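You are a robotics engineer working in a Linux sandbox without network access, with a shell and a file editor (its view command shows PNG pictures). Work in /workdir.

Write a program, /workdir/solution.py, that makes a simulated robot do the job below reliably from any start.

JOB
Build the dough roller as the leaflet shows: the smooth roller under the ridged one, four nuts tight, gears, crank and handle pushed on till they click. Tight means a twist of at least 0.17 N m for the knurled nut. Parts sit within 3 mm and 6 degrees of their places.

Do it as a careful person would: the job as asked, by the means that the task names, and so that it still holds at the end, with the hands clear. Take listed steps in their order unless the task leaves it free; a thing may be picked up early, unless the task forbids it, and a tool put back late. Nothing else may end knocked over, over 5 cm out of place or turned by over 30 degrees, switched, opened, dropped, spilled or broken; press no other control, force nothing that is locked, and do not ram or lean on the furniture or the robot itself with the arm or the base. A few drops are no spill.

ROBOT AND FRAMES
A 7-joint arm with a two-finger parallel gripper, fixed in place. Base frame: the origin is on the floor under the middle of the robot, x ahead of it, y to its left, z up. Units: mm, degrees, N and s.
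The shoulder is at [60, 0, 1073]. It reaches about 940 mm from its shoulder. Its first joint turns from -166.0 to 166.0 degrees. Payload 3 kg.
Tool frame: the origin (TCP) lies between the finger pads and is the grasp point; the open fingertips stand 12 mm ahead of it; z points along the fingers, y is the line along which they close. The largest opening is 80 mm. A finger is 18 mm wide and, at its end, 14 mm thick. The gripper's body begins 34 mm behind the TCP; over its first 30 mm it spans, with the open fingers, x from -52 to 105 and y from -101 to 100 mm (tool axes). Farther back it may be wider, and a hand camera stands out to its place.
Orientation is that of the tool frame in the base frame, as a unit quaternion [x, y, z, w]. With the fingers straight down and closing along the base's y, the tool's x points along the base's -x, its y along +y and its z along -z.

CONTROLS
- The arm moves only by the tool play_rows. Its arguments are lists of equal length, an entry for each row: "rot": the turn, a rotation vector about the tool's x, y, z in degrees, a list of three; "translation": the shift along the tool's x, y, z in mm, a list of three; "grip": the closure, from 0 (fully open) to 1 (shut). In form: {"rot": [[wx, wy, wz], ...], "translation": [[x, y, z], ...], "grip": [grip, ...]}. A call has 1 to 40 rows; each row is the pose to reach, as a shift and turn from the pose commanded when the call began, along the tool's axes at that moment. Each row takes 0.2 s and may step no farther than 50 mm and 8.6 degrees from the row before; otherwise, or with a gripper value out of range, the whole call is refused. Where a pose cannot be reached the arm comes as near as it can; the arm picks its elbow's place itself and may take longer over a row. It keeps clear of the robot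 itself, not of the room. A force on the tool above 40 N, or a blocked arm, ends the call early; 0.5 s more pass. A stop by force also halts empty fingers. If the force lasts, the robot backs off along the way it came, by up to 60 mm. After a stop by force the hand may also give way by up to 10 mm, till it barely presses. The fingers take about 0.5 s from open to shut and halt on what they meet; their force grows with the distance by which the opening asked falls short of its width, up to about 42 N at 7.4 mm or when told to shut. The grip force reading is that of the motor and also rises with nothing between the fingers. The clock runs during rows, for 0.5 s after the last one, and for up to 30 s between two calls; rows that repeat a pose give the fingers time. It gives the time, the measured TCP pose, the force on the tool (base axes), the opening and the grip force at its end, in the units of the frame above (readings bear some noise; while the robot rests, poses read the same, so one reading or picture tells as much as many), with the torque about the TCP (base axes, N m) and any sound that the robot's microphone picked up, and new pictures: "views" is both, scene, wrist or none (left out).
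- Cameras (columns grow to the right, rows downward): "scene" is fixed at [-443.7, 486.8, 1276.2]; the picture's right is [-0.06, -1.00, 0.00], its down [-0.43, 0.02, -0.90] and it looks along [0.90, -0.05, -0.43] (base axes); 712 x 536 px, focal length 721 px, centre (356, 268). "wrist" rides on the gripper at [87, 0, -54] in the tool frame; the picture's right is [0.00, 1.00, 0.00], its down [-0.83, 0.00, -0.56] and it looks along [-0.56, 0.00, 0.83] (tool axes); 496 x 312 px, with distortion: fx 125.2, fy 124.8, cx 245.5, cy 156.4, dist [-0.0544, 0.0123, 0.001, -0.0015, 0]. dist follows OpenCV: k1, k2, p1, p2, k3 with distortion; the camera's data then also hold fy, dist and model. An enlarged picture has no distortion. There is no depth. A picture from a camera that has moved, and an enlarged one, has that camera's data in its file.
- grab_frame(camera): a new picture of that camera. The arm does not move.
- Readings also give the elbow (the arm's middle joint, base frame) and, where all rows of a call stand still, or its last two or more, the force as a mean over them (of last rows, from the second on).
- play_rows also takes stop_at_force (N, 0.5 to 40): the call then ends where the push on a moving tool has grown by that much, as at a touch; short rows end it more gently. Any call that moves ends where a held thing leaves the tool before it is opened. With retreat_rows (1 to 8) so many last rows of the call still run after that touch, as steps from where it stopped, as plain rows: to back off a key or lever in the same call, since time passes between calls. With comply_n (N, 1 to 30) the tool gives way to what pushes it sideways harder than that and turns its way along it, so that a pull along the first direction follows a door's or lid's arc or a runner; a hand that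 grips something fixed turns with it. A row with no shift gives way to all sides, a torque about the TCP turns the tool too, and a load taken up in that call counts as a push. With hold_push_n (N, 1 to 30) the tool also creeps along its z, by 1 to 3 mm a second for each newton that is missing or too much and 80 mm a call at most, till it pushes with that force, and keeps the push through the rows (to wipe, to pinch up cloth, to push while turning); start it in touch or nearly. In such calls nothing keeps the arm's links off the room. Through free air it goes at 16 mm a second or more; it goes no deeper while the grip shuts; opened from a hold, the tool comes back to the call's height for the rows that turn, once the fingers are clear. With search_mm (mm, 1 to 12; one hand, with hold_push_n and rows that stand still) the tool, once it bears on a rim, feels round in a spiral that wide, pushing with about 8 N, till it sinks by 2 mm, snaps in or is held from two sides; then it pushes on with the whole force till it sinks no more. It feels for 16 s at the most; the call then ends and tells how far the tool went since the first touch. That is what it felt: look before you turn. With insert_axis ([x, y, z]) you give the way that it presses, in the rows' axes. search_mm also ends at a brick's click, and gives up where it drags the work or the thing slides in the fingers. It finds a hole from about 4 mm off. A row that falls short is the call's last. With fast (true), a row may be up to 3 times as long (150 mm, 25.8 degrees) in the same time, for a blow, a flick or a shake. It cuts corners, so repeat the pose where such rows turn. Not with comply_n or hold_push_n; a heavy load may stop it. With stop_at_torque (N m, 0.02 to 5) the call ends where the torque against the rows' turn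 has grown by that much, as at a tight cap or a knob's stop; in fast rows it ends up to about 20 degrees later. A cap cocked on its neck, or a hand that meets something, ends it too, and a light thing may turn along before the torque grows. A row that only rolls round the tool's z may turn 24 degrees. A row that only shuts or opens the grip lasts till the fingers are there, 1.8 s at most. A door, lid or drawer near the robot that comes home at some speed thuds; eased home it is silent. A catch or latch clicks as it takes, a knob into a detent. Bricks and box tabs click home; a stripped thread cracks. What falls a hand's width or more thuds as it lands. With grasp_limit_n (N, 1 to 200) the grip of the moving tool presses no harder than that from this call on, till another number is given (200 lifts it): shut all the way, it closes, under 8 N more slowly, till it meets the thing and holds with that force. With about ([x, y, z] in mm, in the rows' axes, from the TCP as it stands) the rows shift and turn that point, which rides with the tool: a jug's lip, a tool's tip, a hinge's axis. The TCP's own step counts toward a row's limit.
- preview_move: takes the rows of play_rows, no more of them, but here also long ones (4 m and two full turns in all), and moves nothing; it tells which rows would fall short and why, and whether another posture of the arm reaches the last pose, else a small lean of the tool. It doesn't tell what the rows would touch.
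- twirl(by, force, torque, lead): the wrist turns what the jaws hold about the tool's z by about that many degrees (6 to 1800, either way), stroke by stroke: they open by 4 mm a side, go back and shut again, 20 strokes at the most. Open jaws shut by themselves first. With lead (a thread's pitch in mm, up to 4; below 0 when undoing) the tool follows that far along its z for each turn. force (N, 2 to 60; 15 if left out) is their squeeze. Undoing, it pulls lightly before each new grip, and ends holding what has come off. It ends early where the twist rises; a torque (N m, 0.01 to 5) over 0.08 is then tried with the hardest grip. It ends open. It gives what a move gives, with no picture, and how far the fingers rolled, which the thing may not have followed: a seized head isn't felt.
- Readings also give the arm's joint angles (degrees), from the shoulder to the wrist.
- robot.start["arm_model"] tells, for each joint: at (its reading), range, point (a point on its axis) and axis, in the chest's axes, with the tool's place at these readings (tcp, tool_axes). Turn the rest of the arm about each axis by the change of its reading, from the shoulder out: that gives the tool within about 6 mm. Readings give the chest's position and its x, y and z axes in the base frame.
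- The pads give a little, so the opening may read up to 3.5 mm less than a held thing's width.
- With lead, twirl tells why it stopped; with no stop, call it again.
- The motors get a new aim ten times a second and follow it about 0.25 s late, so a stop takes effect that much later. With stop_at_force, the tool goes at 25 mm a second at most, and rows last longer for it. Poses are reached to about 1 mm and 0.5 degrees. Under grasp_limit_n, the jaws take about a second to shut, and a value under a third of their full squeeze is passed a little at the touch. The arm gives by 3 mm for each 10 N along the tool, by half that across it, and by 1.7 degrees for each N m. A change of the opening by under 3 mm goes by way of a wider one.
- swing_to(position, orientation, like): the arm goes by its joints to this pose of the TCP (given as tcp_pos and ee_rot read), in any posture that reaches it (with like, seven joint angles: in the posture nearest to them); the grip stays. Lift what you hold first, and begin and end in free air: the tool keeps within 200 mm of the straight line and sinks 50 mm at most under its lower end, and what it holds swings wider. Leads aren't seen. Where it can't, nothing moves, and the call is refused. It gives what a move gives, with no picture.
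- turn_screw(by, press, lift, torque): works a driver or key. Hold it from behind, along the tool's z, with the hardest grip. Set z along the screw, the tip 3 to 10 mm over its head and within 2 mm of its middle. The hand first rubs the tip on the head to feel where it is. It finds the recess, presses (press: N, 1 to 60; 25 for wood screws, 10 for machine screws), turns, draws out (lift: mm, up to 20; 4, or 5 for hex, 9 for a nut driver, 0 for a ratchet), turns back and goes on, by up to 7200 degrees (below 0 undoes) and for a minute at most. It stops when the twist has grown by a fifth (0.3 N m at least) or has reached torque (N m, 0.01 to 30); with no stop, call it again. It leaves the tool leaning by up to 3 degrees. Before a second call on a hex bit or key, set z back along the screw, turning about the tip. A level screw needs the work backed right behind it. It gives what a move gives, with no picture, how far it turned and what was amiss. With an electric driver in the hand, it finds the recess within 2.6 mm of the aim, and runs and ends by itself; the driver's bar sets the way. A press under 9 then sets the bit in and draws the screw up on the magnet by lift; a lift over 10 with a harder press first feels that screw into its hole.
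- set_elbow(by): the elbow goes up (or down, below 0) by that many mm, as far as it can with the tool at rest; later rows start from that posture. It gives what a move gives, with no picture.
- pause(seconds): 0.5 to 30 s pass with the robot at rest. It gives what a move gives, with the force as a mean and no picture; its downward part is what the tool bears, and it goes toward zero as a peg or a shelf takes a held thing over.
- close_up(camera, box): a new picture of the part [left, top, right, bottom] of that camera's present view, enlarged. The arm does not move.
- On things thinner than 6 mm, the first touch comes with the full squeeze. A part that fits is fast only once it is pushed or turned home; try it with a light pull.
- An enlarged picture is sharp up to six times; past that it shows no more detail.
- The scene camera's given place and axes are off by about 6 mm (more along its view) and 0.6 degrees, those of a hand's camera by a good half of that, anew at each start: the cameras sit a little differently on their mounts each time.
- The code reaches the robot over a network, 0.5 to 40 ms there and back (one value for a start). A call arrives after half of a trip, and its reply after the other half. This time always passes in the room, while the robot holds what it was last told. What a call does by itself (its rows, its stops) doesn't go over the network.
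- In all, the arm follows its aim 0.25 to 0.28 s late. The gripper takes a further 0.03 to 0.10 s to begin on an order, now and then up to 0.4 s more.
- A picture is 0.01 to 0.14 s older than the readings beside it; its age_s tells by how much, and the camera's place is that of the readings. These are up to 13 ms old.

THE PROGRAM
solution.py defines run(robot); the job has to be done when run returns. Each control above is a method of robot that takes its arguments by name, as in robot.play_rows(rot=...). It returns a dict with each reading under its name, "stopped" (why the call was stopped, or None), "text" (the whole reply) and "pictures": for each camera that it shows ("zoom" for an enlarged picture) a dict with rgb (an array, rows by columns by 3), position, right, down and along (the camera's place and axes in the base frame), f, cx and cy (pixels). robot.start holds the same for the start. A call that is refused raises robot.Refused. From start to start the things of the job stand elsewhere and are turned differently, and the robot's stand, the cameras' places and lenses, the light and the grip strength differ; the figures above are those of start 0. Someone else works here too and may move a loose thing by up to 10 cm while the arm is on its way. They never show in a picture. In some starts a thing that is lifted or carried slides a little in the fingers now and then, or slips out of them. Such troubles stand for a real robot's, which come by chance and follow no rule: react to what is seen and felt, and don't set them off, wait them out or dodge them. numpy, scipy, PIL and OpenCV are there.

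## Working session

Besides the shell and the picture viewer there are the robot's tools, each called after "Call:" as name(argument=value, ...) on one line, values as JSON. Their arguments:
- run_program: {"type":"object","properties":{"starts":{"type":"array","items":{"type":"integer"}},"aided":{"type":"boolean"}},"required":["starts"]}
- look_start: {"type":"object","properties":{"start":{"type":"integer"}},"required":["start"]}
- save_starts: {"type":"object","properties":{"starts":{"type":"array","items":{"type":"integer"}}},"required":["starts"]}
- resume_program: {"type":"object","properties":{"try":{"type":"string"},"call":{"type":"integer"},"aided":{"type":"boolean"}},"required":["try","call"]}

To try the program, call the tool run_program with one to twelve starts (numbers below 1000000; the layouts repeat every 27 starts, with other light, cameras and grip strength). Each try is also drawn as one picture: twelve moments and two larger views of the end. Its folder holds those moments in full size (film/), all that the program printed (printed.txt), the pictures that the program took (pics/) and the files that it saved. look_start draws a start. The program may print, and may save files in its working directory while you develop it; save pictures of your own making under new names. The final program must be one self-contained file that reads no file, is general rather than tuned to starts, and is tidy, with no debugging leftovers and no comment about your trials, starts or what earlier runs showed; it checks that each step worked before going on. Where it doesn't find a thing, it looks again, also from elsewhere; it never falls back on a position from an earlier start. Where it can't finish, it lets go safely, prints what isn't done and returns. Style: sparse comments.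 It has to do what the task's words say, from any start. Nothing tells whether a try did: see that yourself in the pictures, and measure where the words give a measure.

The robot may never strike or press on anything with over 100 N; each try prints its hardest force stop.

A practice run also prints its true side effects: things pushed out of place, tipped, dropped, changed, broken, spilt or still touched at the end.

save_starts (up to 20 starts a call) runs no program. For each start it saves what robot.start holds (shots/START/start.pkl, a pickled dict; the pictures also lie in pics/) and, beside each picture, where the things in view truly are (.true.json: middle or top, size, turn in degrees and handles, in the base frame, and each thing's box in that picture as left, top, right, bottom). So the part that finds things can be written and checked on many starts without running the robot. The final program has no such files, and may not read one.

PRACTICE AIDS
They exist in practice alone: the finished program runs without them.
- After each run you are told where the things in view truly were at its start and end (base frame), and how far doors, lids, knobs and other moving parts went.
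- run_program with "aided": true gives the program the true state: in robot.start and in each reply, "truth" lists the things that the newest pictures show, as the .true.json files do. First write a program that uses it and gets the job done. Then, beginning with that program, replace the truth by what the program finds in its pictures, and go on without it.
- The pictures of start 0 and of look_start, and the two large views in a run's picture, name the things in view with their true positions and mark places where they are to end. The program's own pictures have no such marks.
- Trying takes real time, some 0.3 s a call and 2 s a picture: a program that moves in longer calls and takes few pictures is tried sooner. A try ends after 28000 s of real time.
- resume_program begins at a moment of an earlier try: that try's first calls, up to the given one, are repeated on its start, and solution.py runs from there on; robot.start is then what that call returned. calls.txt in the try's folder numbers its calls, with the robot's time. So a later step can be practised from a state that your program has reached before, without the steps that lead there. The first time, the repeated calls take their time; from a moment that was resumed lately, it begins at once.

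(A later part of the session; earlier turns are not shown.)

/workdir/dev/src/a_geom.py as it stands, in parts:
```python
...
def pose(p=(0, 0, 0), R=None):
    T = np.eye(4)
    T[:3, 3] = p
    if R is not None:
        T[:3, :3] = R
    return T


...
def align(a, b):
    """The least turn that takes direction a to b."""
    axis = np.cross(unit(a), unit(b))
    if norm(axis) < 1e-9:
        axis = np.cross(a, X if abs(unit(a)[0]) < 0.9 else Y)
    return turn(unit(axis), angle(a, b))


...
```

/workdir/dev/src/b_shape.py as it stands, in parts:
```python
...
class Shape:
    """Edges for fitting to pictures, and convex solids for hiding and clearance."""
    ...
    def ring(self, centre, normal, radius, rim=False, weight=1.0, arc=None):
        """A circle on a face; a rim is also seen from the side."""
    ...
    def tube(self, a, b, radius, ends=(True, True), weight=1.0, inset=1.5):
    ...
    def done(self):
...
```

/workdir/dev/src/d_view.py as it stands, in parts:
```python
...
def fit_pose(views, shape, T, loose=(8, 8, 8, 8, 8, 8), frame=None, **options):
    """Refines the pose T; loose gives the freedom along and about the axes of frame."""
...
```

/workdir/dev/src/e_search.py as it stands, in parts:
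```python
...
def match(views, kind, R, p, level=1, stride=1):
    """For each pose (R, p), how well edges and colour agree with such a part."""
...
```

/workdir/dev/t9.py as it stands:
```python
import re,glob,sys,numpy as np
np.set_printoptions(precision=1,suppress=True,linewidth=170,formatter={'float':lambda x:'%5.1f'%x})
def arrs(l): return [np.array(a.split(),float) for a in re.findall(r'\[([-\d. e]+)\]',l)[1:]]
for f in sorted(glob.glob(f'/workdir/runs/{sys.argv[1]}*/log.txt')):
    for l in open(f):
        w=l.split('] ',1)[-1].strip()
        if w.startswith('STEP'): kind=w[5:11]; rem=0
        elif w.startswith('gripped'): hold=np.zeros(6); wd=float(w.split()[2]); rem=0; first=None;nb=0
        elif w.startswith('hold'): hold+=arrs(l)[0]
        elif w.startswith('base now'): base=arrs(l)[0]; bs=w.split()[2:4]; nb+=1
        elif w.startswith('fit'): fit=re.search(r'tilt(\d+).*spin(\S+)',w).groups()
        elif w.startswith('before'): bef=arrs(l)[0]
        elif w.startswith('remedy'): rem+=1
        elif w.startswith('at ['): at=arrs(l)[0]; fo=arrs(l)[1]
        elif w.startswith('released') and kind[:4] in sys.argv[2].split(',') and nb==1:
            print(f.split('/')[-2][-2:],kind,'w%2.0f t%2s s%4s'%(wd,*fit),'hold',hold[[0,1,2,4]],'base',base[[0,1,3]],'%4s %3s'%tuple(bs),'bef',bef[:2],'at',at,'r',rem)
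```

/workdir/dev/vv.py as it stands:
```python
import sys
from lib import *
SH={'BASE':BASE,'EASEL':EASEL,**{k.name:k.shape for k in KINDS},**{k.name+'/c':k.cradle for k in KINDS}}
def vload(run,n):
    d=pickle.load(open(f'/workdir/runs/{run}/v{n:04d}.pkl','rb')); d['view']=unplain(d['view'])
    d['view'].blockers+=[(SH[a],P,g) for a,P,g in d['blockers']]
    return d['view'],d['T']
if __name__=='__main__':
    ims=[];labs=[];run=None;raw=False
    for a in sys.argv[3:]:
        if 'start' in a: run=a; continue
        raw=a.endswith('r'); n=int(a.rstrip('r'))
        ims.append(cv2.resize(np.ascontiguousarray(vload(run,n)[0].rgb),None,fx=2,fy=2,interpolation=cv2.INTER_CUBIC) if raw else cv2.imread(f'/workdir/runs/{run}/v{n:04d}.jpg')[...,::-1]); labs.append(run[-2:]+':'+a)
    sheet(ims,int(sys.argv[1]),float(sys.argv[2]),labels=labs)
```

```bash
cd /workdir/dev; for s in 7 0 ; do echo == $s; W=200 ./L 014_start$s | awk '/STEP gear/{f=1} f' | grep -v -E "twin|found|go \[|elbow|at grasp|before|STEP|look" | sed -E 's/stopped in row [0-9]: it sank and bears again.*/SANK/; s/the tool went since the first touch/went/' | cut -c1-150; done | head -120
```

```text
== 7
[790 1868 3097] plan gear True 41.00 [10. 0. 6.] c1.0 tilt37 lean(+0.6 -0.0) spin179 z27 op56 sh0 | c1.3 tilt38 lean(-0.6 -0.0) spin0 z77 op47 sh0 |
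[793 1882 3110] plan gear True 41.00 [10. 0. 6.] c0.8 tilt38 lean(+0.6 -0.0) spin180 z33 op56 sh0 | c1.3 tilt38 lean(-0.6 -0.0) spin0 z77 op47 sh0 |
[796 1890 3118] gripped 38.60 41.00 [-1.09 -1.81 2.22]
[798 1892 3122] hold gear 0.74 [-1.8 -0.12 1.47 0.18 -2.62 -0.22] [0.9 0.26 0.77 0.84 0.61 0.75]
[798 1892 3122] fit c1.5 tilt40 lean(-0.6 -0.0) spin-0 z78 op45 sh0 |
[801 1902 3137] hold gear 0.80 [-0.58 -0.72 0.49 0.14 0.27 -0.16] [0.66 0.23 0.55 0.82 0.51 0.74]
[802 1902 3139] base now 0.67 405 [1.48 -1.44 0.05 0.13] [0.13 0.13 0.21 0.15]
[805 1908 3149] at [25.87 1.3 -0.42] 0.17 [0.85 1.27 -1.] TOUCH
[806 1909 3156] remedy 1 [25.52 0.52 0.19] [1.84 0.71 -0.5]
[807 1915 3197] at [-4.03 -0.75 4.62] 1.26 [5.32 0.11 -0.07] went: [-21.6, 20.1, 4.1] | heard: snap | SANK
[808 1918 3208] fit c1.2 tilt40 lean(-0.6 -0.0) spin-0 z79 op45 sh0 |
[810 1919 3211] hold gear 0.80 [-0.57 0.17 0.24 0.08 0.05 -0.09] [0.75 0.22 0.64 0.83 0.54 0.75]
[811 1919 3213] base now 0.72 392 [0.13 -1.15 0.08 -0.37] [0.13 0.13 0.21 0.15]
[814 1924 3224] at [25.54 0.07 0.] 0.13 [1.06 0.92 -0.5] TOUCH
[815 1925 3230] remedy 1 [25.54 0.22 0.6] [2.48 0.5 1.4]
[816 1930 3261] at [-4.01 0.21 3.84] 1.39 [5.24 0.52 0.44] went: [-20.4, 21.1, 3.3] | heard: snap | SANK
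[817 1934 3272] fit c1.5 tilt40 lean(-0.6 +0.0) spin-0 z79 op45 sh0 |
[819 1935 3274] hold gear 0.81 [-0.12 -0.1 0.28 0.11 0.16 -0.13] [0.74 0.22 0.63 0.82 0.55 0.74]
[820 1935 3275] base now 0.75 394 [0.07 -1.08 0.1 -0.04] [0.13 0.15 0.21 0.15]
[823 1940 3285] at [25.47 -0.75 0.16] 0.21 [1.7 -0.57 -1.] TOUCH
[824 1941 3291] remedy 1 [25.05 -0.32 0.86] [1.34 -0.35 0.3]
[825 1946 3317] at [-3.87 0.31 3.6] 1.13 [4.69 0.14 1.13] went: [-19.3, 20.8, 2.0] | heard: snap | SANK
[826 1949 3326] fit c1.6 tilt40 lean(-0.6 +0.0) spin-0 z80 op45 sh0 |
[828 1950 3329] hold gear 0.80 [-0.1 -0.17 0.02 -0.05 0.02 0.06] [0.69 0.21 0.58 0.83 0.53 0.74]
[829 1950 3331] base now 0.72 392 [-0.09 -1.53 -0.05 -0.09] [0.15 0.16 0.24 0.16]
[832 1956 3339] at [25.7 -0.89 0.43] 0.35 [1.63 -0.5 -0.4] TOUCH
[833 1957 3345] at [23.3 -0.18 2.84] 0.84 [-2.26 -0.42 5.] TOUCH
[834 1959 3357] at [1.31 -0.4 2.96] 0.94 [0.59 -0.17 5.84] 
[835 1961 3369] push 10 [-3.64 -0.83 3.47] [10.7 1.87 5.92] 38.60 heard: snap | TOUCH
[836 1962 3379] push 16 [-3.78 -1.11 3.67] [10.8 1.95 -2.05] 38.60 
[837 1964 3387] push 24 [-4. -1.04 3.87] [20.83 0.52 -3.76] 38.60 
[838 1966 3393] push 32 [-4.63 -0.97 4.27] [31.55 1.28 -4.72] 38.60 
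[839 1967 3401] pull [-4.49 -0.97 3.87] [3.11 0.85 -1.61] 38.60 TOUCH
[840 1968 3404] released 44.70 [0.37 0.28 -0.2] 
[844 1979 3416] placed gear 0.54 [-1.8 -0.27 1.98 0. -1.1 0.32] [94.17 -1. 72.98] [-0.01 1. -0.]
[844 1979 3424] plan gear True 41.00 [7. 0. 6.] c0.0 tilt8 lean(-0.1 +0.0) spin180 z26 op56 sh0 | c0.1 tilt8 lean(-0.1 -0.0) spin-180 z119 op47 sh0 |
[847 1991 3436] plan gear True 41.00 [7. 0. 0.] c0.1 tilt8 lean(-0.1 +0.0) spin180 z24 op56 sh0 | c0.1 tilt8 lean(-0.1 -0.0) spin-180 z113 op47 sh0 |
[850 2002 3442] gripped 39.30 41.00 [0.06 -0.01 -0.]
[852 2004 3446] hold gear 0.82 [0.69 0.47 0.68 0.01 -0.38 0.08] [0.57 0.15 0.3 1. 1.33 0.91]
[852 2004 3446] fit c0.3 tilt7 lean(-0.1 -0.0) spin-180 z114 op45 sh0 |
[856 2010 3457] hold gear 0.82 [0.3 -0.34 0.05 0. -0.05 0.] [0.66 0.18 0.32 1. 1.44 0.94]
[857 2010 3459] base now 0.83 196 [-1.28 0.6 0.08 0.01] [0.4 0.25 0.31 0.29]
[860 2015 3472] at [2.15 -0.19 1.65] 0.22 [2.05 0.07 0.2] heard: snap | TOUCH
[861 2016 3479] push 10 [2.08 -0.12 1.65] [1.13 0.85 -0.8] 39.30 TOUCH
[862 2018 3489] push 16 [2.08 -0.41 1.65] [1.06 -0.21 -0.6] 39.30 TOUCH
[863 2021 3500] push 24 [1.73 -0.48 1.75] [24.43 1.38 -2.81] 39.30 
[864 2023 3510] push 32 [-3.58 -1.96 2.46] [37.15 1.51 -3.42] 39.10 
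[865 2024 3519] pull [-3.15 -1.26 2.06] [3.89 0.78 0.39] 39.10 TOUCH
[866 2026 3523] released 45.10 [0.05 -0.3 -0.04] 
[869 2030 3528] placed gear 0.61 [-2.48 -0.71 2.43 0. -1.04 -0.55] [93.49 -1.44 115.43] [0.01 1. 0.]
[869 2030 3533] plan roller crank True 64.00 [21. -21. 4.] c2.6 tilt15 lean(-0.3 -0.0) spin0 z23 op79 sh0 | c2.1 tilt47 lean(-0.3 +0.7) spin6 z59 op70
[872 2044 3544] plan roller crank True 64.30 [21. -20.5 8.] c2.0 tilt17 lean(-0.3 -0.1) spin-0 z25 op79 sh0 | c2.0 tilt42 lean(-0.3 +0.6) spin6 z62 op
[877 2053 3552] gripped 63.20 64.30 [0.25 -0.07 -0.06]
[879 2055 3557] hold roller crank 0.71 [0.98 -0.1 -1.69 -0.61 1.15 1.58] [0.35 0.17 0.3 0.39 0.74 0.36]
[879 2055 3557] fit c1.7 tilt41 lean(-0.2 +0.6) spin7 z61 op69 sh0 |
[882 2061 3567] hold roller crank 0.71 [-0.01 -0.47 -0.39 0.4 -0.04 0.39] [0.35 0.19 0.3 0.38 0.77 0.36]
[883 2061 3580] base now 0.60 172 [-5.45 -1.49 -0.35 1.15] [0.25 0.24 0.24 0.56]
[883 2061 3580] fit c1.6 tilt41 lean(-0.3 +0.6) spin8 z61 op69 sh0 |
[885 2075 3595] hold roller crank 0.72 [0.08 -0.15 -0.23 1.08 -0.53 -0.9] [0.34 0.18 0.31 0.47 0.62 0.39]
[886 2075 3612] base now 0.58 290 [0.62 -0.05 -0.37 0.22] [0.16 0.18 0.24 0.22]
[889 2096 3637] at [0.3 0.44 -0.4] 0.39 [2.38 -1.24 1.82] heard: snap
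[890 2098 3645] push 10 [-0.83 0.02 -0.5] [1.34 -0.07 -0.8] 63.20 TOUCH
[891 2100 3654] push 16 [-0.9 -0.9 -0.7] [14.72 1.6 -0.03] 63.20 
[892 2102 3662] push 24 [-4.58 -1.33 -0.3] [25.93 4.2 -1.46] 63.20 
[893 2103 3672] push 32 [-9.88 -1.4 -0.19] [26.31 5.03 -1.8] 63.40 
[894 2104 3678] pull [-9.53 -0.62 -0.29] [3.82 0.99 -0.81] 63.40 TOUCH
[895 2106 3686] released 69.20 [3.22 -0.07 -0.7] 
[898 2114 3697] placed roller crank 0.90 [-0.5 2.19 -0.49 1.86 0.56 0.67] [96.64 -0.07 70.13] [-0.02 0.68 0.73]
[898 2114 3698] plan crank handle True 19.00 [0. 0. 6.] c0.8 tilt0 lean(-0.0 -0.0) spin-180 z21 op34 sh0 | c0.4 tilt17 lean(-0.0 +0.3) spin-178 z42 op
[901 2121 3703] plan crank handle True 19.00 [0. 0. 6.] c0.8 tilt0 lean(+0.0 +0.0) spin-180 z21 op34 sh0 | c0.4 tilt17 lean(-0.0 +0.3) spin-178 z42 op
[904 2127 3709] gripped 17.80 19.00 [0.3 0.11 -0.02]
[906 2129 3713] hold crank handle 0.82 [-1.29 0.05 -0.81 0. 0.81 0.19] [0.73 0.15 0.51 1. 0.79 0.43]
[906 2129 3713] fit c0.4 tilt17 lean(-0.0 +0.3) spin-178 z42 op24 sh0 |
[909 2134 3722] hold crank handle 0.83 [-0.05 0.32 -0.27 0. -0.16 0.14] [0.7 0.16 0.48 1. 0.76 0.46]
[910 2134 3724] base now 0.74 85 [-0.26 -0.33 0.12 0.02] [0.84 0.28 0.29 0.39]
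[913 2139 3738] at [8.24 -0.31 -0.67] 0.31 [-0.43 0.39 0.24] 
[914 2140 3750] at [-1.58 -0.8 -0.46] 0.65 [2.09 0.24 0.61] heard: snap
[915 2142 3761] push 10 [-1.8 -0.87 -0.36] [2.97 -1.13 -0.] 17.80 TOUCH
[916 2144 3775] push 16 [-2.36 -2.29 0.15] [15.14 1.63 -2.17] 17.80 
[917 2146 3783] push 24 [-6.39 -2.36 0.45] [22.58 -0.75 -0.99] 17.30 
[918 2147 3790] push 32 [-6.82 -2.5 0.45] [29.39 0.2 -2.55] 16.90 
[919 2148 3800] pull [-6.39 -1.65 0.45] [2.48 0.78 1.4] 16.90 TOUCH
[920 2150 3809] released 24.20 [1.91 0.58 0.44] 
[923 2154 3817] placed crank handle 0.20 [-0.82 0.83 0.61 0. -0.02 0.19] [136.23 -29.11 36.83] [-0.04 1. 0.]
== 0
[429 977 1690] plan gear True 41.00 [10. 0. 6.] c1.0 tilt37 lean(+0.6 +0.0) spin-180 z27 op56 sh0 | c1.3 tilt38 lean(-0.6 +0.0) spin-0 z77 op47 sh0 |
[432 992 1702] plan gear True 41.00 [10. 0. 6.] c0.8 tilt37 lean(+0.6 +0.0) spin-180 z27 op56 sh0 | c1.3 tilt38 lean(-0.6 +0.0) spin-0 z77 op47 sh0 |
[435 1000 1707] gripped 39.70 41.00 [-0.15 -0.05 -0.17]
[437 1002 1712] hold gear 0.76 [-0.43 -0.27 -0.19 -0. -0. 0.] [1.08 0.22 0.94 0.88 0.78 0.79]
[437 1002 1712] fit c1.6 tilt38 lean(-0.6 +0.0) spin-0 z77 op46 sh0 |
[440 1012 1724] hold gear 0.81 [-0.42 0.23 -0. -0.1 -0.04 0.14] [1.07 0.22 0.92 0.89 0.77 0.81]
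[441 1012 1725] base now 0.74 469 [0.03 0.3 0.77 -0.06] [0.11 0.15 0.17 0.13]
[444 1017 1738] at [25.81 -0.43 -0.24] 0.34 [1.98 0.57 -2.8] TOUCH
[445 1020 1752] at [-1.69 0.61 -0.75] 0.32 [4.27 -0.17 -3.96] heard: snap
[446 1021 1763] push 10 [-1.69 -0.66 -0.95] [4.03 -0.49 -2.8] 39.70 TOUCH
[447 1023 1777] push 16 [-1.76 -1.02 -0.75] [15.54 1.27 -4.95] 39.60 
[448 1025 1790] push 24 [-2.19 -1.58 -0.55] [27.96 5.61 -6.74] 39.60 
[449 1027 1799] push 32 [-6.15 -1.59 0.65] [33.28 5.25 -6.8] 39.00 
[450 1029 1815] pull [-6.15 -1.59 0.55] [24.05 3.54 -4.31] 39.00 
[452 1032 1832] released 45.30 [3.22 0.57 -1.56] 
[456 1042 1845] placed gear 0.55 [-1.09 -0.18 0.17 -0. 0.93 -0.16] [93.91 -0.18 71.17] [0. 1. -0.]
[456 1042 1855] plan gear True 41.00 [7. 0. 6.] c0.0 tilt7 lean(-0.1 -0.0) spin-180 z27 op56 sh0 | c0.1 tilt8 lean(-0.1 +0.0) spin180 z119 op47 sh0 |
[459 1056 1870] plan gear True 41.00 [7. 0. 3.] c0.0 tilt7 lean(-0.1 -0.0) spin-180 z28 op56 sh0 | c0.1 tilt8 lean(-0.1 +0.0) spin180 z116 op47 sh0 |
[462 1066 1883] gripped 39.50 41.00 [0.06 -0.35 0.69]
[464 1068 1888] hold gear 0.73 [1.01 -0.44 1.55 -0.01 -0.45 -0.05] [0.88 0.21 0.62 1. 1.6 0.96]
[464 1068 1888] fit c0.2 tilt7 lean(-0.1 +0.0) spin180 z117 op46 sh0 |
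[467 1074 1899] hold gear 0.74 [0.15 0.01 -0.11 0. -0.17 0.01] [1.02 0.22 0.73 1. 1.95 0.97]
[468 1074 1902] base now 0.87 229 [-0.77 -0.02 0.14 -0.09] [0.39 0.22 0.31 0.26]
[471 1079 1917] at [15.12 0.18 -0.13] 0.22 [0.21 0.07 0.4] TOUCH
[472 1081 1925] remedy 1 [13.7 0.18 1.57] [0.71 -1.13 1.3]
[473 1083 1942] at [2.74 -0.18 2.47] 0.72 [4.91 0.37 0.71] went: [-7.7, 7.4, 0.9] | heard: snap | SANK
[474 1085 1952] push 10 [2.74 -0.74 2.47] [1.63 0.78 -0.5] 39.50 TOUCH
[475 1087 1964] push 16 [2.6 -0.32 2.57] [2.05 0.35 0.2] 39.50 TOUCH
[476 1089 1977] push 24 [2.6 -1.17 3.07] [22.85 4.47 -3.27] 39.40 
[477 1091 1987] push 32 [-2.49 -2.58 3.96] [34.27 1.07 -1.13] 38.90 
[478 1094 1999] pull [-2.63 -2.44 3.86] [25.04 1.07 -0.63] 38.90 
[480 1097 2009] released 46.10 [0.52 0.39 -0.22] 
[483 1100 2014] placed gear 0.55 [-3.09 -1.5 1.75 -0. 0.52 -0.19] [91.91 -1.5 114.75] [0. 1. -0.]
[483 1100 2031] plan roller crank False 64.30 [21. -20.5 10.] c1.0 tilt16 lean(+0.3 -0.1) spin1 z29 op79 sh0 | c0.8 tilt15 lean(-0.3 -0.0) spin180 z19
```

```bash
cd /workdir/dev; python t9.py 2>&1 | cut -c1-170 | head -80
```

```text
Traceback (most recent call last):
  File "/workdir/dev/t9.py", line 4, in <module>
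    for f in sorted(glob.glob(f'/workdir/runs/{sys.argv[1]}*/log.txt')):
                                               ~~~~~~~~^^^
IndexError: list index out of range
```

```bash
cd /workdir/dev; python t9.py 014 2>&1 | cut -c1-170 | head -70; grep -h -E "hold cap|look gear|hold gear" ../runs/014_start{0,5,6,8}/log.txt | cut -c1-100 | head -50
```

```text
Traceback (most recent call last):
  File "/workdir/dev/t9.py", line 15, in <module>
    elif w.startswith('released') and kind[:4] in sys.argv[2].split(',') and nb==1:
                                                  ~~~~~~~~^^^
IndexError: list index out of range
[200 387 751] hold cap block 0.93 [-0.2  -0.59 -0.19 -0.01 -0.9   0.01] [0.36 0.17 0.29 0.51 0.71 0.
[203 392 760] hold cap block 0.93 [-0.22  0.27 -0.01  0.02 -0.46 -0.01] [0.35 0.16 0.29 0.51 0.65 0.
[220 422 825] hold cap block 0.97 [-0.8  -0.19 -0.13  0.11  0.05 -0.32] [0.91 0.17 0.49 0.8  0.44 0.
[223 427 837] hold cap block 0.96 [-0.   -0.02 -0.03  0.01  0.29 -0.07] [0.87 0.16 0.48 0.83 0.46 0.
[432 992 1702] look gear 0.80 0.91 moved [-0.61  1.17  0.13] [-0.    0.    0.32]
[437 1002 1712] hold gear 0.76 [-0.43 -0.27 -0.19 -0.   -0.    0.  ] [1.08 0.22 0.94 0.88 0.78 0.79]
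[440 1012 1724] hold gear 0.81 [-0.42  0.23 -0.   -0.1  -0.04  0.14] [1.07 0.22 0.92 0.89 0.77 0.81]
[459 1056 1867] look gear 0.69 0.91 moved [3.93 1.1  3.8 ] [ 0.   -0.9   0.02]
[464 1068 1888] hold gear 0.73 [ 1.01 -0.44  1.55 -0.01 -0.45 -0.05] [0.88 0.21 0.62 1.   1.6  0.96]
[467 1074 1899] hold gear 0.74 [ 0.15  0.01 -0.11  0.   -0.17  0.01] [1.02 0.22 0.73 1.   1.95 0.97]
[191 359 729] hold cap block 0.91 [-1.45  0.11  0.43 -0.1   0.3   0.01] [0.48 0.26 0.33 0.5  0.65 0.
[194 364 738] hold cap block 0.88 [-0.15 -0.06 -0.12 -0.1  -0.15  0.05] [0.49 0.31 0.36 0.51 0.76 0.
[212 391 801] hold cap block 1.00 [-0.33 -0.08 -0.19 -0.02 -1.22 -0.05] [1.01 0.22 0.97 0.77 1.17 0.
[215 398 819] hold cap block 1.00 [-0.62 -0.08  0.11 -0.08  0.63 -0.  ] [1.13 0.29 1.15 0.83 1.48 0.
[245 449 910] look gear 0.78 0.88 moved [-0.12  0.42  0.52] [-0.   -0.    0.21]
[250 460 924] hold gear 0.76 [-0.36 -0.05 -0.4  -0.02 -0.87  0.03] [1.02 0.22 0.89 0.87 0.67 0.77]
[253 469 937] hold gear 0.81 [-0.09  0.25  0.27 -0.15  0.28  0.19] [1.06 0.21 0.94 0.87 0.66 0.78]
[270 505 1016] look gear 0.68 0.91 moved [3.45 0.55 4.3 ] [0.  0.4 1.1]
[275 516 1033] hold gear 0.77 [ 1.39 -0.27  1.15 -0.01 -0.02 -0.05] [0.83 0.18 0.57 1.   1.57 0.96]
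[278 522 1040] hold gear 0.70 [ 0.09 -0.05  0.15 -0.   -0.61 -0.03] [0.95 0.21 0.68 1.   1.88 0.97]
[236 466 855] hold cap block 0.91 [-1.25  0.08  0.48  0.11 -0.41 -0.1 ] [0.5  0.32 0.33 0.5  0.74 0.
[239 471 864] hold cap block 0.88 [-0.22  0.04  0.32 -0.05  0.61 -0.01] [0.49 0.33 0.32 0.49 0.81 0.
[259 502 917] hold cap block 0.93 [-1.06 -0.09 -0.03  0.01 -1.18 -0.03] [0.47 0.23 0.3  0.48 0.63 0.
[262 508 924] hold cap block 0.94 [-0.46  0.11 -0.06 -0.06  1.52  0.  ] [0.48 0.25 0.32 0.49 0.67 0.
[326 678 1214] look gear 0.83 0.88 moved [-0.42 -0.05  1.26] [-0.   -0.    0.18]
[331 688 1224] hold gear 0.77 [ 0.66 -0.05 -0.28 -0.12 -0.11  0.16] [0.88 0.19 0.76 0.86 0.72 0.75]
[334 697 1234] hold gear 0.77 [ 0.57 -0.14 -0.26  0.02  0.01 -0.03] [0.93 0.21 0.79 0.86 0.65 0.76]
[351 745 1317] look gear 0.75 0.91 moved [3.31 0.07 3.67] [-0.    0.35 -0.2 ]
[356 757 1333] hold gear 0.76 [ 1.11 -0.18  1.53 -0.    0.14 -0.03] [0.75 0.18 0.49 1.   1.5  0.92]
[359 762 1341] hold gear 0.74 [ 0.17  0.02 -0.12 -0.   -0.41 -0.02] [0.75 0.2  0.47 1.   1.62 0.94]
[371 797 1466] hold gear 0.66 [ 0.16  0.16  0.53  0.01 -0.36  0.06] [1.16 0.19 0.89 1.   2.16 0.96]
[163 308 604] hold cap block 0.93 [-0.84 -0.11  0.06 -0.03 -1.36 -0.07] [0.42 0.24 0.28 0.48 0.57 0.
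[166 314 611] hold cap block 0.88 [-0.5  -0.15  0.38  0.16  0.71  0.11] [0.42 0.25 0.28 0.45 0.69 0.
[183 342 659] hold cap block 0.91 [-0.25  0.6   0.12  0.22 -0.66 -0.23] [0.34 0.18 0.24 0.48 0.74 0.
[186 349 668] hold cap block 0.95 [-0.39 -0.66 -0.23 -0.18  0.91  0.27] [0.31 0.17 0.23 0.47 0.74 0.
[434 909 1462] look gear 0.80 0.88 moved [-0.05 -0.03  1.47] [-0.   -0.    0.34]
[439 919 1478] hold gear 0.75 [-0.21  0.18 -0.11 -0.05 -0.67  0.07] [1.03 0.22 0.9  0.86 0.65 0.75]
[442 929 1492] hold gear 0.76 [ 0.2  -0.17  0.49 -0.05 -0.04  0.07] [0.86 0.21 0.74 0.86 0.68 0.76]
[460 970 1601] look gear 0.74 0.91 moved [3.21 0.15 3.51] [0.01 0.92 0.15]
[465 981 1613] hold gear 0.74 [ 0.58  0.23 -0.93  0.02 -0.15  0.12] [0.85 0.18 0.51 1.   1.63 0.95]
[468 987 1623] hold gear 0.68 [-0.34 -0.16  0.17 -0.   -1.49 -0.01] [0.87 0.2  0.51 1.   1.69 0.96]
```

```bash
cd /workdir/dev; python vv.py 2 0.8 014_start5 191 245r 250r 275r; python t9.py 014 cap,midd,tall 2>&1 | cut -c1-170 | head -50
```

```text
t0 tall b w74 t30 s 180 hold [ -0.5  -0.2   0.3  -0.1] base [ -0.1  -0.8  -0.2] 0.86 188 bef [  1.2  -0.1] at [ -1.0   0.8  -0.6] r 1
t0 tall b w74 t30 s-180 hold [ -0.2  -0.5  -0.6  -0.8] base [  0.5   0.4   0.1] 0.82 257 bef [  0.3  -0.1] at [ -0.0  -0.0   0.5] r 0
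t0 middle w74 t30 s-180 hold [  0.5  -0.4   0.4  -0.4] base [ -0.2   0.3  -0.1] 0.74 411 bef [ -0.5   0.3] at [ -1.0   1.0  -0.1] r 0
t0 middle w74 t30 s-180 hold [ -0.2  -0.2   0.2   0.0] base [ -0.3   0.2  -0.1] 0.87 297 bef [ -0.2  -0.3] at [ -0.4   0.4  -0.5] r 0
t1 tall b w74 t30 s 180 hold [ -0.8  -0.7   0.5   0.0] base [ -0.1   0.4   0.0] 0.98  92 bef [  0.5   0.1] at [  0.1   0.2  -1.4] r 0
t1 tall b w74 t30 s-179 hold [  1.1  -0.1   0.9  -0.9] base [  0.6  -0.3   0.2] 0.95 187 bef [ -0.5  -0.4] at [ -0.4   0.4  -0.9] r 0
t1 middle w74 t30 s-180 hold [ -0.9  -1.0   0.8  -0.2] base [ -0.2   0.5   0.1] 0.92 292 bef [  0.2   0.1] at [ -0.3  -0.3  -1.5] r 0
t1 middle w74 t30 s 180 hold [  0.1  -0.2  -0.5  -0.7] base [  1.3  -0.3   0.1] 0.87 507 bef [  0.3   0.2] at [ -0.3  -1.5  -1.5] r 1
t3 tall b w74 t30 s  -0 hold [ -0.8  -0.8   0.2   0.1] base [  0.5  -0.2   0.0] 1.00  88 bef [  0.1  -0.2] at [  0.1   1.1  -0.9] r 0
t3 tall b w74 t30 s-180 hold [ -0.5   0.1   0.3  -0.0] base [ -0.6   0.2   0.0] 1.00  71 bef [ -0.2  -0.3] at [  0.1  -0.1  -0.7] r 0
t3 middle w74 t30 s-180 hold [  0.3  -0.1  -0.3  -0.1] base [ -0.2   0.5   0.1] 0.87 210 bef [  0.1  -0.9] at [ -1.1   1.2  -0.7] r 1
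t3 middle w74 t30 s   0 hold [  0.2  -0.8   0.2  -0.2] base [  0.7  -0.2  -0.2] 0.95 241 bef [  0.4  -0.6] at [ -0.3   0.4  -0.6] r 0
t5 tall b w74 t30 s  -0 hold [ -0.4   0.3   0.7   0.3] base [  0.3   0.2   0.0] 1.00  62 bef [ -0.1   0.6] at [ -0.4   0.8  -1.1] r 1
t5 tall b w74 t30 s 180 hold [ -0.1  -0.5  -0.2  -0.4] base [  1.0   0.2   0.0] 0.99 187 bef [  0.9  -1.4] at [ -0.5   1.2  -0.7] r 0
t5 middle w74 t30 s 180 hold [ -0.4  -0.6   0.6  -0.1] base [ -0.8   0.1  -0.1] 0.88 259 bef [  0.6  -0.1] at [  0.0   1.2  -0.8] r 0
t5 middle w74 t30 s-180 hold [ -0.9  -0.5   0.1   0.1] base [ -0.6   0.2  -0.1] 0.89 244 bef [ -0.7   0.4] at [  0.5   0.6  -1.0] r 0
t6 tall b w74 t33 s-180 hold [ -3.7  -0.2   3.8  -2.9] base [ -0.3  -1.2  -0.1] 0.86 152 bef [ -0.3  -0.2] at [ -0.1   1.2  -1.4] r 1
t6 middle w16 t15 s  90 hold [  0.2   0.0  -0.6   0.0] base [ -0.1  -0.7   0.1] 0.68 490 bef [ -0.2  -0.9] at [ -0.3   0.9   9.9] r 0
t6 middle w16 t15 s  90 hold [ -0.2   0.1   0.0  -0.2] base [  0.0  -0.9   0.0] 0.63 471 bef [ -0.7  -0.3] at [  0.5   1.1  10.2] r 0
t7 tall b w74 t30 s-180 hold [ -0.1   0.1  -0.2  -0.0] base [  0.2  -1.4  -0.1] 0.78 143 bef [ -0.9  -0.4] at [ -1.3   1.6  -0.8] r 1
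t7 tall b w74 t30 s 180 hold [ -0.7   0.2  -0.6  -0.8] base [  1.5   0.1   0.3] 0.87 314 bef [ -0.5   0.6] at [ -0.4   1.0  -0.0] r 1
t7 middle w74 t30 s-180 hold [ -0.1   0.1  -0.9   0.1] base [ -0.0  -0.2  -0.1] 0.77 381 bef [ -0.7  -0.1] at [ -0.8  -0.4  -0.5] r 1
t7 middle w74 t45 s 180 hold [  0.8   0.2   0.3   0.4] base [ -0.9  -0.5   0.1] 0.73 205 bef [  0.6  -0.1] at [ -0.5   1.2   0.3] r 0
t8 tall b w74 t45 s 180 hold [  1.3   0.0   0.7   0.6] base [  1.4   0.1   0.0] 0.94 211 bef [ -0.7  -0.1] at [ -1.0  -0.2  19.5] r 0
t8 tall b w16 t 0 s  90 hold [ -0.9   0.4   0.5  -0.6] base [ -0.1  -0.1   0.1] 0.99 100 bef [ -0.3  -0.2] at [ -0.4   1.7  43.7] r 1
t8 middle w74 t30 s  -0 hold [ -0.4  -0.6  -0.0   0.2] base [  0.2  -0.2   0.0] 0.94 235 bef [  0.3  -0.4] at [ -0.3   0.6  -0.9] r 0
t8 middle w74 t46 s-180 hold [  1.5   0.0   1.2   1.1] base [  1.4  -0.0  -0.0] 0.91 846 bef [ -0.2   0.3] at [ -0.7  -0.4  -0.5] r 0
```

View /workdir/pics/a.jpg

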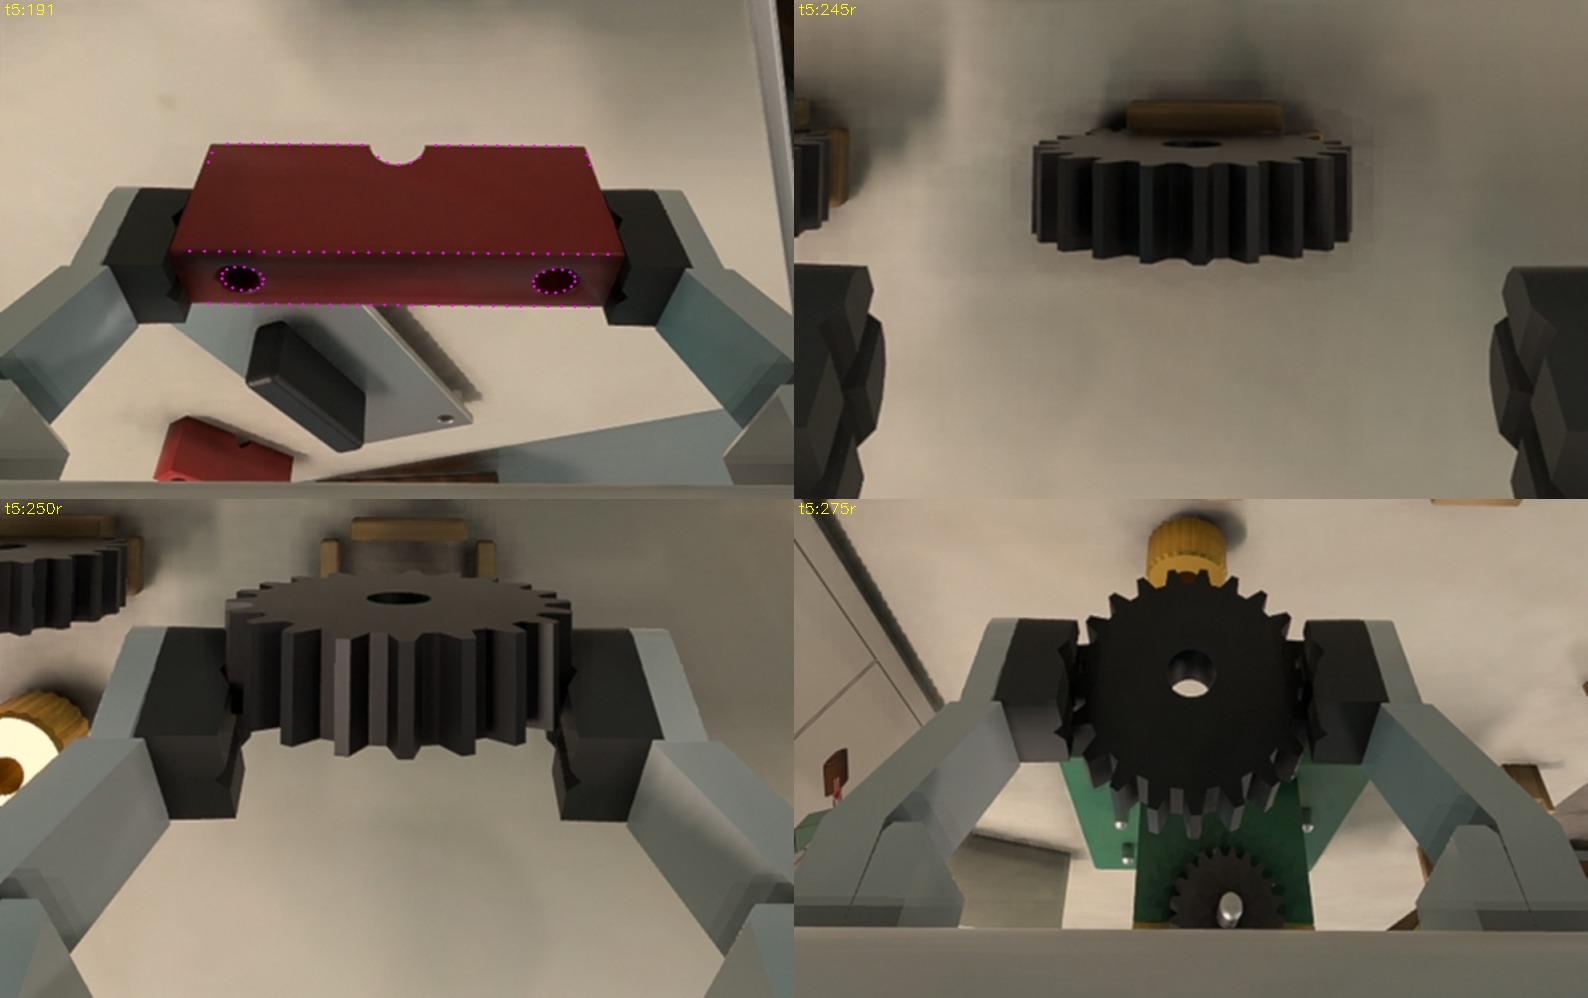

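```bash
cd /workdir/dev; cat > t10.py <<'E'
from vv import *
import re
V=[];H=[]
for s in (0,1,5,6,7,8):
    for l in open(f'/workdir/runs/014_start{s}/log.txt'):
        m=re.match(r'\[(\d+) .*look gear (\S+)',l)
        if m: V.append(vload(f'014_start{s}',int(m[1])))
print(len(V))
def shape(r,rt,rb,w):
    s=Shape(2.5).tube((-6,0,0),(6,0,0),rt,ends=(False,False),weight=1)
    s.solids=[]; s.tube((-6,0,0),(6,0,0),r-.3,ends=(False,False),weight=0)
    for k in(1,-1): s.ring((6*k,0,0),k*X,r,rim=True,weight=w).ring((6*k,0,0),k*X,rb,weight=2)
    return s.done()
for P in [(21.3,21.3,4.25,.5),(22.5,22.5,4.25,.5),(22.8,22.8,4.25,.5),(22.5,22.8,4.25,.25),(22.5,22.8,4.4,.25)]:
    sh=shape(*P); out=[]
    for v,T in V:
        d=T[:3,3]-v.eye; p=v.eye+d*(20-v.eye[2])/d[2]
        l=fit_pose([v],sh,pose(p,align(T[:3,0],T[:3,0]*[1,1,0])@T[:3,:3]),(3,3,.05,.05,.05,5),reaches=(2,1.5,1,.7,.5))
        f=fit_pose([v],sh,l.T,(5,5,4,4,4,5),reaches=(2,1.5,1,.7,.5))
        out.append([l.share,l.spread,f.share,f.spread,f.T[2,3]-20,l.T[0,3],l.T[1,3]])
    out=np.array(out)
    print(P,np.median(out[::2],0),np.median(out[1::2],0),out[::2,5].std(),out[1::2,5].std())
E
python t10.py
```

```text
12
(21.3, 21.3, 4.25, 0.5) [  0.66   0.66   0.79   0.58   2.36 275.45 -20.46] [  0.58   0.45   0.72   0.57   4.46 276.11 -20.09] 0.3679633383850574 0.29340067219147525
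(22.5, 22.5, 4.25, 0.5) [  0.81   0.52   0.79   0.6    0.24 275.45 -20.41] [  0.78   0.44   0.78   0.34  -0.53 276.11 -20.12] 0.37562882404067166 0.30788318862573827
(22.8, 22.8, 4.25, 0.5) [  0.68   0.61   0.76   0.64  -1.78 275.54 -20.55] [  0.61   0.57   0.79   0.38  -1.84 276.11 -20.28] 0.3958405292036351 0.2918102940702958
(22.5, 22.8, 4.25, 0.25) [  0.74   0.59   0.84   0.55  -1.76 275.44 -20.57] [  0.73   0.46   0.85   0.4   -1.81 276.11 -20.21] 0.38291013473318236 0.2980855528154759
(22.5, 22.8, 4.4, 0.25) [  0.76   0.64   0.83   0.55  -1.73 275.45 -20.57] [  0.74   0.52   0.82   0.39  -2.02 276.1  -20.23] 0.38055147332902356 0.29586816777387875
```

```bash
cd /workdir/dev; for k in "outlet ramp" "feed block" "tall block" "middle block" "cap block" "smooth roller" "ridged roller" "gear" "roller crank" "crank handle"; do echo "== $k"; for s in 0 1 3 5 6 7 8; do W=200 ./L 014_start$s | grep "placed $k" | sed -E 's/.*placed [a-z ]+ ([0-9.]+) \[[^]]*\] (\[[^]]*\]).*/'$s': \1 \2/' ; done | tr '\n' ' '; echo; done
```

```text
== outlet ramp
0: 0.95 [0.06 -47.72 41.77] 6: 0.95 [-0.16 -48.18 41.45] 7: 0.94 [0.87 -48.19 41.52] 
== feed block
0: 1.00 [0.1 48.83 53.54] 6: 1.00 [-0.63 48.2 52.31] 7: 0.98 [0.07 48.19 53.06] 
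== tall block
0: 0.90 [-75.24 0.08 43.02] 0: 0.94 [76.52 -0.15 42.83] 1: 0.80 [-74.56 0.92 43.35] 1: 0.91 [75.04 0.5 41.26] 3: 0.91 [-75.23 0.72 43.26] 3: 0.87 [74.98 -0.24 43.43] 5: 0.89 [-75.14 0.94 43.43] 5: 0.89 [74.5 0.84 42.01] 6: 0.83 [-74.7 0.27 43.53] 7: 0.79 [-75.38 -0.06 42.63] 7: 0.93 [76.77 0.92 42.71] 8: 0.97 [-74.47 0. 41.21] 8: 0.93 [75.17 -0.58 43.35] 
== middle block
0: 0.97 [-75.52 0.78 92.17] 0: 0.96 [74.63 0.29 92.16] 1: 0.96 [-74.8 0.26 91.31] 1: 0.98 [75.7 -0.95 90.49] 3: 0.96 [-75.43 1.13 91.87] 3: 0.98 [75. 0.32 91.44] 5: 0.93 [-74.93 0.8 91.84] 5: 0.92 [75.24 0.37 92.04] 6: 0.97 [-74.77 -0.38 93.89] 6: 0.61 [75.4 -1.56 90.22] 7: 0.92 [-75.67 -0.69 91.16] 7: 0.88 [73.44 0.27 92.04] 8: 0.96 [-75.62 0.84 91.8] 8: 0.97 [75.74 -0.41 90.26] 
== cap block
0: 0.94 [-75.61 0.52 124.16] 0: 0.97 [74.32 0.11 124.53] 1: 0.94 [-74.96 0.75 123.42] 1: 0.95 [74.28 -0.89 123.32] 3: 0.98 [-75.95 1.31 124.53] 3: 0.99 [75.93 -0.7 124.72] 5: 0.94 [-75.12 0.86 123.81] 5: 0.96 [74.24 0.05 123.99] 6: 0.93 [-75.53 0.14 127.54] 6: 0.96 [75.26 0.5 126.91] 7: 0.94 [-74.46 -0.11 124.06] 7: 0.97 [75.37 -0.08 124.] 8: 0.96 [-75.32 0.43 123.6] 8: 0.93 [75.35 0.7 123.85] 
== smooth roller
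0: 0.93 [1.03 0.36 71.35] 1: 0.91 [-0.73 -0.57 70.3] 5: 0.96 [0.35 -0.16 71.36] 6: 0.65 [-0.37 -0.77 70.67] 7: 0.94 [0.4 0.59 71.52] 8: 0.93 [-1.03 0.58 71.4] 
== ridged roller
0: 0.97 [0.1 1.44 114.35] 1: 0.97 [1.09 -0.12 113.39] 5: 0.98 [0.11 -0.62 114.11] 6: 0.81 [0.73 1.45 112.96] 7: 0.94 [1.84 0.41 113.81] 8: 0.96 [0.71 0.12 113.83] 
== gear
0: 0.55 [93.91 -0.18 71.17] 0: 0.55 [91.91 -1.5 114.75] 1: 0.55 [94.17 -1.14 72.19] 1: 0.61 [93.9 -1.24 114.36] 5: 0.57 [94.36 -1.05 71.51] 5: 0.65 [93.47 -0.83 114.77] 6: 0.44 [94.78 0.48 71.16] 6: 0.37 [93.02 0.61 114.05] 7: 0.54 [94.17 -1. 72.98] 7: 0.61 [93.49 -1.44 115.43] 8: 0.53 [93.8 -1.63 71.74] 8: 0.58 [92.54 -2.08 114.48] 
== roller crank
0: 0.87 [96.36 -2.86 70.94] 1: 0.88 [96.93 -0.09 69.6] 7: 0.90 [96.64 -0.07 70.13] 8: 0.86 [95.8 -1.93 69.72] 
== crank handle
0: 0.92 [135.56 -33.48 37.19] 1: 0.25 [137.32 -27.66 36.46] 7: 0.20 [136.23 -29.11 36.83] 8: 0.44 [135.89 -27.82 36.1] 
```

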